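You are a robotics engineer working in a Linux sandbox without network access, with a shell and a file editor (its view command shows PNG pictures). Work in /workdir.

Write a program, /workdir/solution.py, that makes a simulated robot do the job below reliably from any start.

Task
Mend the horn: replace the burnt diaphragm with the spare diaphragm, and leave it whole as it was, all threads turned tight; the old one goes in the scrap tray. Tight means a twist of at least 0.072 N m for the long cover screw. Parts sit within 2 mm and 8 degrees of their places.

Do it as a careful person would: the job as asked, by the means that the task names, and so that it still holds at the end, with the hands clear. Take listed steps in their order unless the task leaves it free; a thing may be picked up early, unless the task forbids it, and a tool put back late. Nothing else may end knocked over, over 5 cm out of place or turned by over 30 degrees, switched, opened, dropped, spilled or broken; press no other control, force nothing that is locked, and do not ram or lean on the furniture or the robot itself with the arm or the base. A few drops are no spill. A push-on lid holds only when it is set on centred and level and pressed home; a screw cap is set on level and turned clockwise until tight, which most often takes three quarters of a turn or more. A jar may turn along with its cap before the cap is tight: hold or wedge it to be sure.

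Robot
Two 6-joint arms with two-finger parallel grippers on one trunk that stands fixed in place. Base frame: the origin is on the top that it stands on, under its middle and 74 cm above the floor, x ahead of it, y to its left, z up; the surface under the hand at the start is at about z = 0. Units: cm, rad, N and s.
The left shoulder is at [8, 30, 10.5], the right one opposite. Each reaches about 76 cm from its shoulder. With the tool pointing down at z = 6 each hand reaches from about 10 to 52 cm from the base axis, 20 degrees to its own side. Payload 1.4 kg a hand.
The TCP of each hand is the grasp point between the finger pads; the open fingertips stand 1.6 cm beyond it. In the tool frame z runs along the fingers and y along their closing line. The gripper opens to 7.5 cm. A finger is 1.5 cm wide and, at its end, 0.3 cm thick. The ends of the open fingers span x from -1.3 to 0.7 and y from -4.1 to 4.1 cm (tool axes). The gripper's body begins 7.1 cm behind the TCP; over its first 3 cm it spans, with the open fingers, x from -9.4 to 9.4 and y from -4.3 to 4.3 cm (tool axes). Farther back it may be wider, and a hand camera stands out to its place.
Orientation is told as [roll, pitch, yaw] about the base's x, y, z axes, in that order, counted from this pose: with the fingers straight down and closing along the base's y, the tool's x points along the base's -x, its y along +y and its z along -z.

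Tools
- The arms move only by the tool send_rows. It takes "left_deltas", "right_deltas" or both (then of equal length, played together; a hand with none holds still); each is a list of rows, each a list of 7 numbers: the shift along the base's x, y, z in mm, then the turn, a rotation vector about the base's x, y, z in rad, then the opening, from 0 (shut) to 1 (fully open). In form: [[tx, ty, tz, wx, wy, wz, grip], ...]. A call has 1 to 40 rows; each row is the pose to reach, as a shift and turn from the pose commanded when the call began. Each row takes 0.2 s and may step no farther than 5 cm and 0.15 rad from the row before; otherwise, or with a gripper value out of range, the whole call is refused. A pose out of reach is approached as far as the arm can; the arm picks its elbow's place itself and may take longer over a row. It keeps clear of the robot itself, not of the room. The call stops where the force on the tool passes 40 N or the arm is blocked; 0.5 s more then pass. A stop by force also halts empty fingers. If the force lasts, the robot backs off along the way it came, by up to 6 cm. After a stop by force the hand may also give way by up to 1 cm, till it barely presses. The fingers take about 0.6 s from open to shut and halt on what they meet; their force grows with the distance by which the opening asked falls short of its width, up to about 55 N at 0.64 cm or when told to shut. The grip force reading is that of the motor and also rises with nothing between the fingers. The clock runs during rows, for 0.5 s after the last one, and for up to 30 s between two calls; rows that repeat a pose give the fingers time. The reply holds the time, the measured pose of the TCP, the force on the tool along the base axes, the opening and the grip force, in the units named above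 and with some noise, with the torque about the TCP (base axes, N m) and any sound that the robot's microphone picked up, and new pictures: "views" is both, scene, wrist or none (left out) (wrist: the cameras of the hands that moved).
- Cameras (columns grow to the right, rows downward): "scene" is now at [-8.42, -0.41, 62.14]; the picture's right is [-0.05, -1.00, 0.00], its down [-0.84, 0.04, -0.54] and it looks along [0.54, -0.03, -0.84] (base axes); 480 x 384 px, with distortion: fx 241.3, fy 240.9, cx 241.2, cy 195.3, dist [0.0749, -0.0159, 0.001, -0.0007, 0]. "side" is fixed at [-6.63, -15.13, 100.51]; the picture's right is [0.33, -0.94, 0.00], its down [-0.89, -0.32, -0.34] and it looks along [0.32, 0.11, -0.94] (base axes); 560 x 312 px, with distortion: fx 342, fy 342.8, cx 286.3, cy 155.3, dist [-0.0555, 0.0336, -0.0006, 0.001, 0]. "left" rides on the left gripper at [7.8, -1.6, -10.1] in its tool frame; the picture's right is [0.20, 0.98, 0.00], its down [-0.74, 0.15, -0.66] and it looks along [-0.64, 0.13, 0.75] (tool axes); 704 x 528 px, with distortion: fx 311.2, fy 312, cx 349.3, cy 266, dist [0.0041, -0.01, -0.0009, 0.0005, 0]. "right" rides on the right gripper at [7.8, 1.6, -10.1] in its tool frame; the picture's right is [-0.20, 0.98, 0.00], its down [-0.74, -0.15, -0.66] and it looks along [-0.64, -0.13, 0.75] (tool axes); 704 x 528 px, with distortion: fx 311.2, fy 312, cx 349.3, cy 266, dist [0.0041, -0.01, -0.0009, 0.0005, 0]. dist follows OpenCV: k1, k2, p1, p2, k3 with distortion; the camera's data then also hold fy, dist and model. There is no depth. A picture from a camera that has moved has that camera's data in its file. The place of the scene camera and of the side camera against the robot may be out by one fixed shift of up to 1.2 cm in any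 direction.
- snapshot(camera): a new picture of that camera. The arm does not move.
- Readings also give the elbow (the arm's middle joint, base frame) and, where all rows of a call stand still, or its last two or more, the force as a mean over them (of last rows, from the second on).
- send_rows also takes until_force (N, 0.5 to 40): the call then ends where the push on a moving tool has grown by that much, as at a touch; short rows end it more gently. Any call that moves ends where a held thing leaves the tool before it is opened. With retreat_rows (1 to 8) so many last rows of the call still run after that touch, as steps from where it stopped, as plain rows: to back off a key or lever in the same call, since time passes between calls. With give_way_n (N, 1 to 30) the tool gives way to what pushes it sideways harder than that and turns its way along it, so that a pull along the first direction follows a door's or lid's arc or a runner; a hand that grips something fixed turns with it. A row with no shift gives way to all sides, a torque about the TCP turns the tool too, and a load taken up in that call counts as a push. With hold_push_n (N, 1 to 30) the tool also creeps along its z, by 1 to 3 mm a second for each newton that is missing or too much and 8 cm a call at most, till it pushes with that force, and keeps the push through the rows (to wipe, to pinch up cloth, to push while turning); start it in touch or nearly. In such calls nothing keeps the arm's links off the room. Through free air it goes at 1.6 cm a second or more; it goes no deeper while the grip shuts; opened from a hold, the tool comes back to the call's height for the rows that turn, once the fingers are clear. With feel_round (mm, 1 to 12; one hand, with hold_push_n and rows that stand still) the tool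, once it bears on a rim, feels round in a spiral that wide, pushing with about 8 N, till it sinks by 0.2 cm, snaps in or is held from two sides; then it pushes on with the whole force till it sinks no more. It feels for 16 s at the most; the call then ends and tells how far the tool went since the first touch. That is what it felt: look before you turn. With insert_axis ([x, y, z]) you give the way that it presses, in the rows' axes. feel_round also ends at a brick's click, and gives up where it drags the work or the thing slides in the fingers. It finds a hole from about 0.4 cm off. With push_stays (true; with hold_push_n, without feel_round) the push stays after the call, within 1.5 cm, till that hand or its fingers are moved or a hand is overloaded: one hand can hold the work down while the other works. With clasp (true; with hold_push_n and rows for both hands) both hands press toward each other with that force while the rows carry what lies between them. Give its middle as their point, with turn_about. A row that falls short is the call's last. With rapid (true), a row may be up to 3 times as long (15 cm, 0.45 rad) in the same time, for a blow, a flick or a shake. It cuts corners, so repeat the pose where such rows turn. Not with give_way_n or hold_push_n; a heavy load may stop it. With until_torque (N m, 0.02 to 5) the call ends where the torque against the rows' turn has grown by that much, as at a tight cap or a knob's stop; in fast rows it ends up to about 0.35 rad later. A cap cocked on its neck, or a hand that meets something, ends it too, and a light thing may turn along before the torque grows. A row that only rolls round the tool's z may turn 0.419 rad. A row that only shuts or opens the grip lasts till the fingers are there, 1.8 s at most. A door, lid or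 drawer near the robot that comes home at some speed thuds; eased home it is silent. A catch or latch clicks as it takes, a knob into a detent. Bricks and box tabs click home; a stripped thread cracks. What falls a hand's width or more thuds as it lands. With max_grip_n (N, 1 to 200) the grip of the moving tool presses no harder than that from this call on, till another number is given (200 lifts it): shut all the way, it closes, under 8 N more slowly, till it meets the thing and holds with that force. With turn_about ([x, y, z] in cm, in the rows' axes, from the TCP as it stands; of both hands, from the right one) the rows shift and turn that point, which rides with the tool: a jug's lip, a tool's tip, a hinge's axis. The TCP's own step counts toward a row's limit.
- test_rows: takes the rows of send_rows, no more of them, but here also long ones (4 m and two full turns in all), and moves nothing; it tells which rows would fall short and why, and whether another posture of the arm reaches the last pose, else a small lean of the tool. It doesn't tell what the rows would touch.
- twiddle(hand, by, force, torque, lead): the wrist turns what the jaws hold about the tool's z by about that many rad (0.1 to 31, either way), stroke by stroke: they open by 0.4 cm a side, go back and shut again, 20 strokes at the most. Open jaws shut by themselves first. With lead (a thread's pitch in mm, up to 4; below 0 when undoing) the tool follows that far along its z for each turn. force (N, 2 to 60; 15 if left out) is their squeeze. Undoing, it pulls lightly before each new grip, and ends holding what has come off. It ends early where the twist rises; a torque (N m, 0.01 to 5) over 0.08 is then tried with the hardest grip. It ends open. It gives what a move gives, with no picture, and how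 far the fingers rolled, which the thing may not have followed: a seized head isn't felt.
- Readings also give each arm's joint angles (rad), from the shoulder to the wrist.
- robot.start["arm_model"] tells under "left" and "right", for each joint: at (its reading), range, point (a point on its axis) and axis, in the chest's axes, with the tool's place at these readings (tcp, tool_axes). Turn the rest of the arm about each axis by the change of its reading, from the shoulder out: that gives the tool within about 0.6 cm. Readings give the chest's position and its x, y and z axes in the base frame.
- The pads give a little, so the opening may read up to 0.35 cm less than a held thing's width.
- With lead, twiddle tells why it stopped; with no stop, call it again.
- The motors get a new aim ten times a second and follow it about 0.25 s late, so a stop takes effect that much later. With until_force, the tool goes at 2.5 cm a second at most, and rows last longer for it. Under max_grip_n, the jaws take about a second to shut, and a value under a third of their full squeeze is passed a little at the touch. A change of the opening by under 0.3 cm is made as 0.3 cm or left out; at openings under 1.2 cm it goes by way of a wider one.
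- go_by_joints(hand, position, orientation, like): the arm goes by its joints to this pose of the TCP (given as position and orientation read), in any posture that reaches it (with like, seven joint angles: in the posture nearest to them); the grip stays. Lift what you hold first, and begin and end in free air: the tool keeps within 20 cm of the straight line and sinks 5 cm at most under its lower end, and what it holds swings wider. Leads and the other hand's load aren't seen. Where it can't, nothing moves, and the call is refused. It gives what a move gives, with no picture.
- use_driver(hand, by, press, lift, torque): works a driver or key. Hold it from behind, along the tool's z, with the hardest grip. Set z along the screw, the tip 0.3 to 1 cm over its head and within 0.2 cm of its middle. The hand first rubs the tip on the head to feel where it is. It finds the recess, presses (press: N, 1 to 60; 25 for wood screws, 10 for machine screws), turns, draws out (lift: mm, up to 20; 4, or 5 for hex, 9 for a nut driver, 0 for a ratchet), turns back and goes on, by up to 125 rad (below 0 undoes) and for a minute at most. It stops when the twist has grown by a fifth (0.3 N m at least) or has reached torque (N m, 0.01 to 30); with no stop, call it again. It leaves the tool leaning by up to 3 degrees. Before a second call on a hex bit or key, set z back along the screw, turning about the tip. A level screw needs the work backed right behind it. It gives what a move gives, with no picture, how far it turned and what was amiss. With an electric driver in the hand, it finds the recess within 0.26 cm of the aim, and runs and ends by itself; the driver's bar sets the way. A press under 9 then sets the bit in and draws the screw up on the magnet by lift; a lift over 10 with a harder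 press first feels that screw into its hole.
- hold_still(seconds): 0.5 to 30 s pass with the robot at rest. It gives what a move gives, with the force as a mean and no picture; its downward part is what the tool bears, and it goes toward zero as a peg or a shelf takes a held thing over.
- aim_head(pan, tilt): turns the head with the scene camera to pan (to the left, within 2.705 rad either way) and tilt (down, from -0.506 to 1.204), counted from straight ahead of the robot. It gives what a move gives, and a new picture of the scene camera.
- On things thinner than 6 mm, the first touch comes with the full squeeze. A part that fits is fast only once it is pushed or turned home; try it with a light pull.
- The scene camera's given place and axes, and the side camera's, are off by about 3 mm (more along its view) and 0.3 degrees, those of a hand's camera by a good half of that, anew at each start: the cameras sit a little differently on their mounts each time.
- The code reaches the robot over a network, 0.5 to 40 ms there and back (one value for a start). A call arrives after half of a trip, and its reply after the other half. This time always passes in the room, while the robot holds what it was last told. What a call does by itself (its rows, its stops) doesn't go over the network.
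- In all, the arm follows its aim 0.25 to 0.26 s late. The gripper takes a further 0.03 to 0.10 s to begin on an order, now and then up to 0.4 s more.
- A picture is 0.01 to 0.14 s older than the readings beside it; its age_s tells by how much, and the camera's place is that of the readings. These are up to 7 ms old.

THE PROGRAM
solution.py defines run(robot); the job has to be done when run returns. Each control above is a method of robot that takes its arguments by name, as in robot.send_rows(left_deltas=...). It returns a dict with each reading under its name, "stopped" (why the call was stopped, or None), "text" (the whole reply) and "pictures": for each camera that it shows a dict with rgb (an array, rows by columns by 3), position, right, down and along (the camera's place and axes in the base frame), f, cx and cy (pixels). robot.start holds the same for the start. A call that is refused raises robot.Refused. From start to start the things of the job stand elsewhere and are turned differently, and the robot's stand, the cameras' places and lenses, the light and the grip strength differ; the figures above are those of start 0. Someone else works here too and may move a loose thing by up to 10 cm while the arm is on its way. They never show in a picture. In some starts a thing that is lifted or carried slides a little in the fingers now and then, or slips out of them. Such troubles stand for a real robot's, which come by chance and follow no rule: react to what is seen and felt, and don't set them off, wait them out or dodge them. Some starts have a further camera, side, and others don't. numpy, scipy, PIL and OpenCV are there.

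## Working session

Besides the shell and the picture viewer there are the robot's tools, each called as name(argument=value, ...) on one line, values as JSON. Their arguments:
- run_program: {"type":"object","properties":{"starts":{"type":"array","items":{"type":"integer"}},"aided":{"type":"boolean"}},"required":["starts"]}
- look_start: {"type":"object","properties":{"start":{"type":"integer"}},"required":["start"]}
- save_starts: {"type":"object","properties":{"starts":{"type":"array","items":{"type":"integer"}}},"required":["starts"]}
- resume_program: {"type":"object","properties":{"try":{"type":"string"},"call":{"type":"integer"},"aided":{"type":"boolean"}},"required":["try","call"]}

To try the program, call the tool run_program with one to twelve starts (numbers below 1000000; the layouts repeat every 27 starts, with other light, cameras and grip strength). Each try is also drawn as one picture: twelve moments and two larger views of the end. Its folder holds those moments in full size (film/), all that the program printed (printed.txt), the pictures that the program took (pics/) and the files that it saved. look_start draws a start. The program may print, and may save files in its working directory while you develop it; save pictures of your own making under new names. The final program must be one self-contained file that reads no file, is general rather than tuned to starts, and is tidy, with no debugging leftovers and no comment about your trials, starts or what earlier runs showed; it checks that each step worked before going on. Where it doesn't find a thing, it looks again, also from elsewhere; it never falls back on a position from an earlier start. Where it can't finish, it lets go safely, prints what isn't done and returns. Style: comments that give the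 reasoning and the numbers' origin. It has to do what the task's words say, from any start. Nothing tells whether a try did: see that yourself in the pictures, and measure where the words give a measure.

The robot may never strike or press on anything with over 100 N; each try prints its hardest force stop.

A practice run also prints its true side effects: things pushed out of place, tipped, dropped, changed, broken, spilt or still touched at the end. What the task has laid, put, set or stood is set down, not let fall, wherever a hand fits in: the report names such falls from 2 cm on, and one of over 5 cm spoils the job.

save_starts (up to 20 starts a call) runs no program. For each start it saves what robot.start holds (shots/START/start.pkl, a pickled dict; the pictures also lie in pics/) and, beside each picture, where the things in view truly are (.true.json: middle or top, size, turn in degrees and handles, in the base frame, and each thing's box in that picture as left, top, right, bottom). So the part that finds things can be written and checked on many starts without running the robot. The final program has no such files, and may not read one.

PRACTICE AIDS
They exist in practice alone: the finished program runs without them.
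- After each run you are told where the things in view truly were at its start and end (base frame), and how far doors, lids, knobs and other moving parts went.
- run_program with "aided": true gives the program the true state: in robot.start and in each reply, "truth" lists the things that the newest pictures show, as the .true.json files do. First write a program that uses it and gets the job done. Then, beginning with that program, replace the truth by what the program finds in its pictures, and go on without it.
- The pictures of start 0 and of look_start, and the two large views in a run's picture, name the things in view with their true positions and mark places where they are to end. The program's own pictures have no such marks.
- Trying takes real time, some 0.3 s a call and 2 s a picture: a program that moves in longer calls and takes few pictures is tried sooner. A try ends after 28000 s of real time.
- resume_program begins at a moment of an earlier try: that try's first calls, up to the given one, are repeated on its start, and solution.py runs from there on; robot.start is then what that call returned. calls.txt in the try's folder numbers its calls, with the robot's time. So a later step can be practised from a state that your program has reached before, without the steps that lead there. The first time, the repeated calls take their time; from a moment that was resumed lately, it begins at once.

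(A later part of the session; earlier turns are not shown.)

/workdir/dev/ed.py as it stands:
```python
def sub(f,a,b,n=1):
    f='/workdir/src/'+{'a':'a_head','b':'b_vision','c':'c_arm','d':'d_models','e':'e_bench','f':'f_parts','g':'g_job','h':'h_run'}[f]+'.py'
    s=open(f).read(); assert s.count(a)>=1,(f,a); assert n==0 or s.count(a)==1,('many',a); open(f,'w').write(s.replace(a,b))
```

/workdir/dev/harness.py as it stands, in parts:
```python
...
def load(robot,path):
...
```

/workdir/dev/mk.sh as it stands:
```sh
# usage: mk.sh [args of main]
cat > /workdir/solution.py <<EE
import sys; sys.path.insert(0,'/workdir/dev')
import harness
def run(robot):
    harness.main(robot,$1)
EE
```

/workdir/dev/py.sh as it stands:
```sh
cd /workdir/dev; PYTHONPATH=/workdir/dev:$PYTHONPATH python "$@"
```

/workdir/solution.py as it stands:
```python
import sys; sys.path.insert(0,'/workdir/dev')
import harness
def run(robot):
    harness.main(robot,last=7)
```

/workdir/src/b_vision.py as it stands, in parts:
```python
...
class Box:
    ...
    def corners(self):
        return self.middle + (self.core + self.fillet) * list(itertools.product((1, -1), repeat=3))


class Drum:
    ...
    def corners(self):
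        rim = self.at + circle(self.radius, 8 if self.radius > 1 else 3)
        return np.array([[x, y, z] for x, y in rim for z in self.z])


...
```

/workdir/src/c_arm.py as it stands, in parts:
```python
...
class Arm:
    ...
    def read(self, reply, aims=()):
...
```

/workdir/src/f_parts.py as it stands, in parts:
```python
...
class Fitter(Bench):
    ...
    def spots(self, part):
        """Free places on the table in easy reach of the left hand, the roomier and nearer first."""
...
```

```bash
cd /workdir && cat > /tmp/s2.py <<'EOF'
import glob,re,numpy as np
R=[]
for f in sorted(glob.glob('/workdir/runs/0[6-9]*/log.txt')):
    L=open(f).read().split('\n')
    for i,l in enumerate(L):
        if '= cover_comes_free' in l:
            d=[x for x in L[i-4:i] if 'dip(1.60)' in x]
            if d:
                a=[float(x) for x in re.sub(r'[\[\]]',' ',l.split('()')[1]).split()[1:]]
                if len(a)==6: R.append((round(np.hypot(a[3],a[4]),1),a[2],float(d[0].split()[2]),l.split()[2],f.split('/')[3]))
            break
R.sort(); print(len(R)); print(R[-10:]); print([r for r in R if r[3]!='True'])
EOF
python /tmp/s2.py; grep -n "l horn [0-9.]*/1[0-9] " runs/0{71,75,85,89,91,92,95,99}*/log.txt | cut -c1-120 | head -5; grep -B6 -A3 "X.* l horn" runs/0{71,75,85,89,91,92,95,99}*/log.txt | grep -A9 "pick(" | cut -c1-150 | head -24
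```

```text
142
[(np.float64(2.3), 15.7, 0.04, 'True', '086_start201'), (np.float64(2.4), 15.9, -0.04, 'True', '097_start309'), (np.float64(2.4), 15.9, -0.02, 'True', '086_start309'), (np.float64(2.4), 16.6, -0.14, 'True', '086_start308'), (np.float64(2.5), 16.1, -0.05, 'True', '085_start309'), (np.float64(2.5), 16.7, -0.13, 'True', '085_start201'), (np.float64(2.5), 17.7, -0.21, 'True', '088_start308'), (np.float64(2.6), 16.8, -0.05, 'True', '075_start201'), (np.float64(2.6), 17.5, -0.21, 'True', '064_start65'), (np.float64(2.8), 17.5, -0.22, 'True', '094_start336')]
[(np.float64(0.0), 3.8, 0.61, 'False', '076_start201')]
runs/071_start58/log.txt:179:  X  172 l horn 0.74/17 step [ 0.4  1.5 -1.3  0.2  0.1  0.1] sd [1.7 1.7 2.3 0.3 0.2 0.2] E
runs/075_start206/log.txt:242:  .  226 l horn 1.00/18 step [ 1.   0.5  0.2 -0.  -0.   0.1] sd [1.1 1.  1.1 0.2 0.2 0.2] 
runs/075_start58/log.txt:176:  X  178 l horn 0.80/16 step [-0.2  1.5 -1.6  0.2  0.1  0. ] sd [1.5 1.7 2.3 0.3 0.2 0.2] E
runs/091_start325/log.txt:194:  .  191 l horn 0.90/18 step [-0.5  1.5 -1.4  0.2  0.2  0.1] sd [2.  1.7 1.9 0.3 0.3 0.3] 
runs/095_start348/log.txt:443:  X  490 l horn 1.00/14 step [-0.4 -0.4  0.   0.  -0.  -0. ] sd [0.8 0.9 1.4 0.2 0.2 0.2] 
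runs/071_start58/log.txt- > pick(cover, left h-1.14 t0.60) #169 t295
runs/071_start58/log.txt-  = left.grip(5.40) None at [ 26.05 -13.5   17.23] w 5.36 F [-0.1, 0.8, -0.7] calls 1
runs/071_start58/log.txt:  X  172 l horn 0.74/17 step [ 0.4  1.5 -1.3  0.2  0.1  0.1] sd [1.7 1.7 2.3 0.3 0.2 0.2] ERR [-14.3   4.9  -0.4] mm yaw -0 t
runs/071_start58/log.txt-  .  172 l cover 0.74/121 step [-0.7  1.7  1.3  0.1  0.   0. ] sd [1.6 1.5 2.3 0.4 0.3 0.6] ERR [-13.3   4.3   0.1] mm yaw -0
runs/071_start58/log.txt-  .  174 l horn 0.93/70 step [-2.2  0.5 -0.2  0.   0.2 -0.2] sd [0.6 0.6 0.6 0.2 0.2 0.2] ERR [-14.2   3.9  -0.4] mm yaw -0 t
runs/071_start58/log.txt-  .  174 l cover 0.77/130 step [-0.7 -0.1 -0.1  0.1 -0.  -0. ] sd [0.4 0.3 0.4 0.2 0.2 0.2] ERR [-13.    3.5   0.1] mm yaw -0
--
runs/071_start58/log.txt- > run_driver(1, True) #628 t976
runs/071_start58/log.txt-  p (7, 7) tip [-0.21  0.22 10.4 ] F [1.0, -0.7, 1.9] [0.01, 0.01, 0.1]
runs/071_start58/log.txt-  p (10, 10) tip [-0.53  0.37 10.32] F [1.4, -2.5, 8.1] [0.0, 0.67, 0.6]
--
runs/075_start58/log.txt- > pick(cover, left h-1.14 t0.60) #175 t300
runs/075_start58/log.txt-  = left.grip(5.40) None at [ 25.94 -13.69  17.23] w 5.36 F [-0.1, 2.1, -1.5] calls 1
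runs/075_start58/log.txt:  X  178 l horn 0.80/16 step [-0.2  1.5 -1.6  0.2  0.1  0. ] sd [1.5 1.7 2.3 0.3 0.2 0.2] ERR [-14.1   5.   -0.4] mm yaw -0 t
runs/075_start58/log.txt-  .  178 l cover 0.74/121 step [-2.   2.1  1.3  0.1  0.1  0.1] sd [1.4 1.5 2.3 0.4 0.3 0.6] ERR [-13.1   4.3   0.1] mm yaw -0
runs/075_start58/log.txt-  .  180 l horn 0.94/78 step [-1.7  0.5  0.2  0.   0.2 -0.2] sd [0.6 0.6 0.6 0.2 0.2 0.2] ERR [-13.9   3.7  -0.4] mm yaw -0 t
runs/075_start58/log.txt-  .  180 l cover 0.81/136 step [-0.4 -0.1  0.1  0.2  0.  -0. ] sd [0.4 0.4 0.4 0.2 0.2 0.2] ERR [-12.7   3.2   0.1] mm yaw -0
--
runs/075_start58/log.txt-   > overview() #201 t357
runs/075_start58/log.txt-   = search(view, cover) False 
runs/075_start58/log.txt-   .  205 l horn 0.96/176 step [ 4.7 -1.9 -1.9  0.1  0.1  0.3] sd [6.1 4.  5.9 0.6 0.4 0.7] ERR [-13.8   2.8  -0.4] mm yaw -0
--
runs/095_start348/log.txt- > pick(cover, left h-1.04 t0.60) #486 t722
runs/095_start348/log.txt-  = left.grip(5.40) None at [ 33.22 -13.01  17.68] w 5.42 F [-0.1, -0.3, 1.0] calls 2
```

```bash
cd /workdir && cat runs/076_start201/solution.py | tail -4; head -8 runs/076_start201/log.txt | cut -c1-100; grep -h "on_screw(., 0.45, 10.90" runs/0{71,75,85,89,91,92,95,99}*/log.txt | sed 's/.*) //; s/[][]//g' > /tmp/c.txt; python - <<'EOF'
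import numpy as np
L=[l.split() for l in open('/tmp/c.txt')]
A=np.array([[float(x) for x in l[1:]] for l in L]); print(len(L),[l for l in L if l[0]!='True'])
print('z',np.sort(A[:,2])[:10],np.sort(A[:,2])[-6:],'r',np.sort(np.hypot(A[:,0],A[:,1]))[-8:].round(2))
EOF
grep -l "on_screw(., 0.45, 10.90.*False" runs/0[7-9]*/log.txt
```

```text
import sys; sys.path.insert(0,'/workdir/dev')
import exp_rel
def run(robot):
    exp_rel.run(robot,'/workdir/runs/075_start201/s9.pkl',n=4)
> inspect(cover, left) #335 t569
 .  337 l cover 0.80/179 step [-0.7  2.9 -1.7  0.4  0.3  0.2] sd [1.2 1.2 0.5 0.2 0.2 0.3] ERR [-0.4
> install(cover) #337 t574
 > pick(cover, left h-0.90 t0.60) #337 t574
  = left.grip(5.40) None at [34.61 20.6   9.38] w 5.40 F [-0.6, 0.0, -1.2] calls 2
  .  341 l cover 0.78/135 step [-0.4 -0.7 -0.   0.1  0.1 -0.1] sd [1.  1.2 1.4 0.3 0.3 0.2] ERR [-0.
  .  343 l cover 0.86/190 step [-0.  -0.  -0.4  0.1  0.1 -0. ] sd [0.4 0.4 0.5 0.2 0.2 0.2] ERR [-0.
  .  345 l cover 0.87/172 step [0.1 0.1 0.  0.  0.  0. ] sd [0.3 0.3 0.4 0.2 0.2 0.2] ERR [-0.3 -6.6
381 [['False', '0.', '0.15', '10.38'], ['False', '-0.01', '-0.06', '10.29'], ['False', '-0.11', '0.14', '10.34'], ['False', '0.04', '-0.05', '10.39'], ['False', '0.2', '-0.08', '10.39'], ['False', '0.05', '-0.12', '10.4'], ['False', '-0.', '-0.17', '10.41'], ['False', '0.19', '-0.16', '10.4'], ['False', '0.02', '-0.09', '10.41'], ['False', '-0.03', '-0.02', '10.35'], ['False', '0.07', '-0.02', '10.35'], ['False', '-0.04', '-0.04', '10.37'], ['False', '-0.06', '0.07', '10.39'], ['False', '-0.08', '-0.09', '10.39'], ['False', '-0.01', '-0.08', '10.35'], ['False', '-0.1', '0.09', '10.31'], ['False', '0.05', '0.08', '10.43'], ['False', '-0.2', '0.07', '10.14'], ['False', '-0.17', '0.1', '10.14'], ['False', '-0.02', '0.2', '10.31'],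 ['False', '-0.23', '0.07', '10.19'], ['False', '-0.05', '-0.02', '10.43'], ['False', '-0.07', '0.13', '10.38'], ['False', '-0.05', '-0.01', '10.36'], ['False', '-0.07', '-0.03', '10.39'], ['False', '0.07', '-0.04', '10.37'], ['False', '-0.08', '0.03', '10.39'], ['False', '-0.05', '-0.09', '10.34'], ['False', '0.13', '-0.1', '10.32'], ['False', '-0.06', '-0.16', '11.11'], ['False', '-0.02', '0.02', '10.4'], ['False', '-0.04', '0.08', '10.37'], ['False', '0.01', '0.04', '10.42'], ['False', '-0.01', '-0.08', '10.4'], ['False', '0.07', '0.01', '10.38'], ['False', '0.04', '-0.', '10.44'], ['False', '-0.09', '-0.12', '10.44'], ['False', '-0.01', '-0.09', '10.36'], ['False', '-0.11', '0.02', '10.42'], ['False', '0.01', '-0.02', '10.36'], ['False', '0.14', '-0.02', '10.37'], ['False', '0.04', '-0.03', '10.38'], ['False', '0.1', '-0.1', '10.38'], ['False', '0.03', '-0.13', '10.36'], ['False', '0.12', '-0.07', '10.41'], ['False', '-0.04', '-0.07', '10.35'], ['False', '0.13', '-0.07', '10.33'], ['False', '-0.11', '-0.09', '10.35'], ['False', '-0.02', '0.16', '10.41'], ['False', '-0.04', '0.08', '10.41'], ['False', '-0.07', '0.03', '10.42'], ['False', '0.', '-0.1', '10.35'], ['False', '0.11', '-0.05', '10.36'], ['False', '0.02', '0.', '10.35'], ['False', '0.05', '-0.12', '10.44'], ['False', '0.13', '-0.06', '10.43'], ['False', '-0.08', '0.04', '10.43'], ['False', '-0.', '-0.03', '10.36'], ['False', '0.26', '-0.1', '10.42'], ['False', '0.02', '0.02', '10.38'], ['False', '-0.', '-0.09', '10.39'], ['False', '0.15', '0.', '10.39'], ['False', '0.05', '-0.', '10.4'], ['False', '-0.09', '-0.', '10.29'], ['False', '0.', '0.07', '10.32'], ['False', '0.01', '-0.07', '10.35'], ['False', '-0.02', '-0.09', '10.37'], ['False', '0.08', '-0.1', '10.34'], ['False', '-0.04', '-0.04', '10.38'], ['False',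 '-0.02', '-0.12', '10.34'], ['False', '0.08', '-0.12', '10.32'], ['False', '-0.01', '0.', '10.32'], ['False', '0.01', '-0.13', '10.35'], ['False', '-0.04', '-0.07', '10.3'], ['False', '-0.02', '-0.09', '10.36'], ['False', '0.02', '0.14', '10.34'], ['False', '0.04', '-0.13', '10.36'], ['False', '-0.06', '-0.01', '10.39'], ['False', '0.', '-0.29', '10.45'], ['False', '0.24', '-0.13', '10.44'], ['False', '0.01', '-0.11', '10.45'], ['False', '0.06', '-0.15', '10.4'], ['False', '0.02', '-0.09', '10.43'], ['False', '0.02', '-0.18', '10.42'], ['False', '0.21', '-0.24', '10.47'], ['False', '0.04', '-0.15', '10.44'], ['False', '0.23', '-0.22', '10.5'], ['False', '-0.01', '-0.14', '10.39'], ['False', '0.14', '-0.04', '10.36'], ['False', '-0.07', '0.06', '10.38'], ['False', '-0.14', '-0.05', '10.38'], ['False', '0.01', '-0.15', '10.35'], ['False', '0.18', '0.01', '10.37'], ['False', '-0.02', '0.02', '10.31'], ['False', '0.04', '-0.02', '10.3'], ['False', '-0.04', '-0.04', '10.32'], ['False', '-0.06', '-0.01', '10.37'], ['False', '-0.01', '-0.08', '10.35'], ['False', '-0.03', '-0.09', '10.41'], ['False', '-0.', '-0.09', '10.41'], ['False', '0.19', '-0.04', '10.42'], ['False', '-0.03', '0.08', '10.4'], ['False', '0.06', '-0.14', '10.43'], ['False', '0.14', '-0.06', '10.43'], ['False', '-0.06', '0.03', '10.41'], ['False', '-0.04', '-0.06', '10.35'], ['False', '0.22', '-0.07', '10.39'], ['False', '-0.03', '0.02', '10.37'], ['False', '-0.04', '-0.04', '10.43'], ['False', '0.02', '-0.01', '10.41'], ['False', '-0.24', '-0.04', '10.21'], ['False', '-0.01', '-0.23', '10.45'], ['False', '0.1', '-0.08', '10.41'], ['False', '-0.', '-0.11', '10.45'], ['False', '-0.01', '-0.14', '10.39'], ['False', '-0.01', '-0.1', '10.45'], ['False', '0.03', '-0.2', '10.43'], ['False', '0.07', '-0.28', '10.44'],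 ['False', '0.22', '-0.16', '10.45'], ['False', '0.06', '-0.14', '10.43'], ['False', '0.05', '0.2', '10.36'], ['False', '-0.05', '0.08', '10.36'], ['False', '-0.01', '-0.', '10.44'], ['False', '-0.02', '-0.14', '10.41'], ['False', '0.12', '-0.08', '10.39'], ['False', '-0.03', '-0.06', '10.41'], ['False', '-0.06', '0.02', '10.34'], ['False', '0.11', '0.03', '10.36'], ['False', '-0.03', '0.09', '10.34'], ['False', '-0.05', '0.03', '10.33'], ['False', '0.01', '-0.04', '10.3'], ['False', '-0.03', '-0.04', '10.34'], ['False', '-0.05', '0.19', '10.34'], ['False', '-0.15', '0.17', '10.33'], ['False', '-0.24', '0.16', '10.44'], ['False', '0.', '-0.06', '10.36'], ['False', '0.06', '-0.03', '10.33'], ['False', '-0.08', '0.05', '10.34']]
z [10.14 10.14 10.19 10.21 10.29 10.29 10.3  10.3  10.3  10.31] [10.9  10.91 10.92 10.93 10.94 11.11] r [0.29 0.3  0.31 0.32 0.32 0.32 0.32 0.34]
runs/075_start101/log.txt
runs/075_start113/log.txt
runs/075_start114/log.txt
runs/075_start115/log.txt
runs/075_start201/log.txt
runs/075_start206/log.txt
runs/075_start58/log.txt
runs/075_start85/log.txt
runs/085_start201/log.txt
runs/085_start206/log.txt
runs/085_start300/log.txt
runs/085_start301/log.txt
runs/085_start302/log.txt
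runs/085_start303/log.txt
runs/085_start304/log.txt
runs/085_start305/log.txt
runs/085_start306/log.txt
runs/085_start307/log.txt
runs/085_start308/log.txt
runs/089_start310/log.txt
runs/089_start311/log.txt
runs/089_start312/log.txt
runs/089_start313/log.txt
runs/089_start314/log.txt
runs/089_start315/log.txt
runs/089_start316/log.txt
runs/089_start317/log.txt
runs/089_start318/log.txt
runs/089_start319/log.txt
runs/089_start320/log.txt
runs/089_start321/log.txt
runs/091_start322/log.txt
runs/091_start326/log.txt
runs/091_start330/log.txt
runs/091_start331/log.txt
runs/092_start310/log.txt
runs/092_start314/log.txt
runs/092_start317/log.txt
runs/092_start318/log.txt
runs/092_start319/log.txt
runs/092_start320/log.txt
runs/095_start334/log.txt
runs/095_start348/log.txt
runs/095_start352/log.txt
runs/095_start353/log.txt
runs/095_start355/log.txt
runs/095_start356/log.txt
runs/097_start346/log.txt
```

```bash
cd /workdir && cat > /tmp/e1.py <<'EOF'
import sys; sys.path.insert(0,'/workdir/dev')
from ed import sub
sub('f','''            if len(self.see(arm, self.horn, part)) < 2:
                return False
            miss =''','''            # This low, the black spare may vanish against the shaded plate and the leaflet; it was seen higher up.
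            seen = self.see(arm, self.horn, part)
            if self.horn not in seen or part not in [*seen, self.spare]:
                return False
            miss =''')
sub('g','self.spots(self.ring), (0, .8','self.spots(thing), (0, .8')
EOF
python /tmp/e1.py && python dev/build.py && awk 'length>120' src/*.py; grep -n "corners" src/c_arm.py src/d_models.py | head; cat > /tmp/t.py <<'EOF'
from harness import *
class R: start={}; Refused=Exception
job=load(R(),'/workdir/runs/099_start379/s8.pkl')
for t in (job.driver,job.spare,job.ring,job.cover): print(t.name,abs(t.corners[:,:2]).max(),len(job.spots(t)),np.array(job.spots(t)[:2]).round().tolist())
EOF
bash dev/py.sh /tmp/t.py
```

```text
src/c_arm.py:53:        self.corners = np.vstack([solid.corners() for solid in solids])
src/c_arm.py:279:            corners = apply(self.held.local, self.held.corners)
src/c_arm.py:280:            spheres = np.vstack([spheres, np.c_[corners, np.zeros(len(corners))]])
driver 3.0 20 [[9.0, -8.0, 0.0], [35.0, 36.0, 0.0]]
spare diaphragm 3.5 20 [[31.0, 38.0, 0.0], [35.0, 36.0, 0.0]]
ring 2.8 36 [[17.0, -10.0, 0.0], [16.0, -7.0, 0.0]]
cover 4.824999999999999 18 [[37.0, 9.0, 0.0], [31.0, 38.0, 0.0]]
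```

```bash
cd /workdir && cp -r src src_bak14 && cp solution.py solution_100.py && bash dev/mk.sh "" && cat solution.py
```

```text
import sys; sys.path.insert(0,'/workdir/dev')
import harness
def run(robot):
    harness.main(robot,)
```

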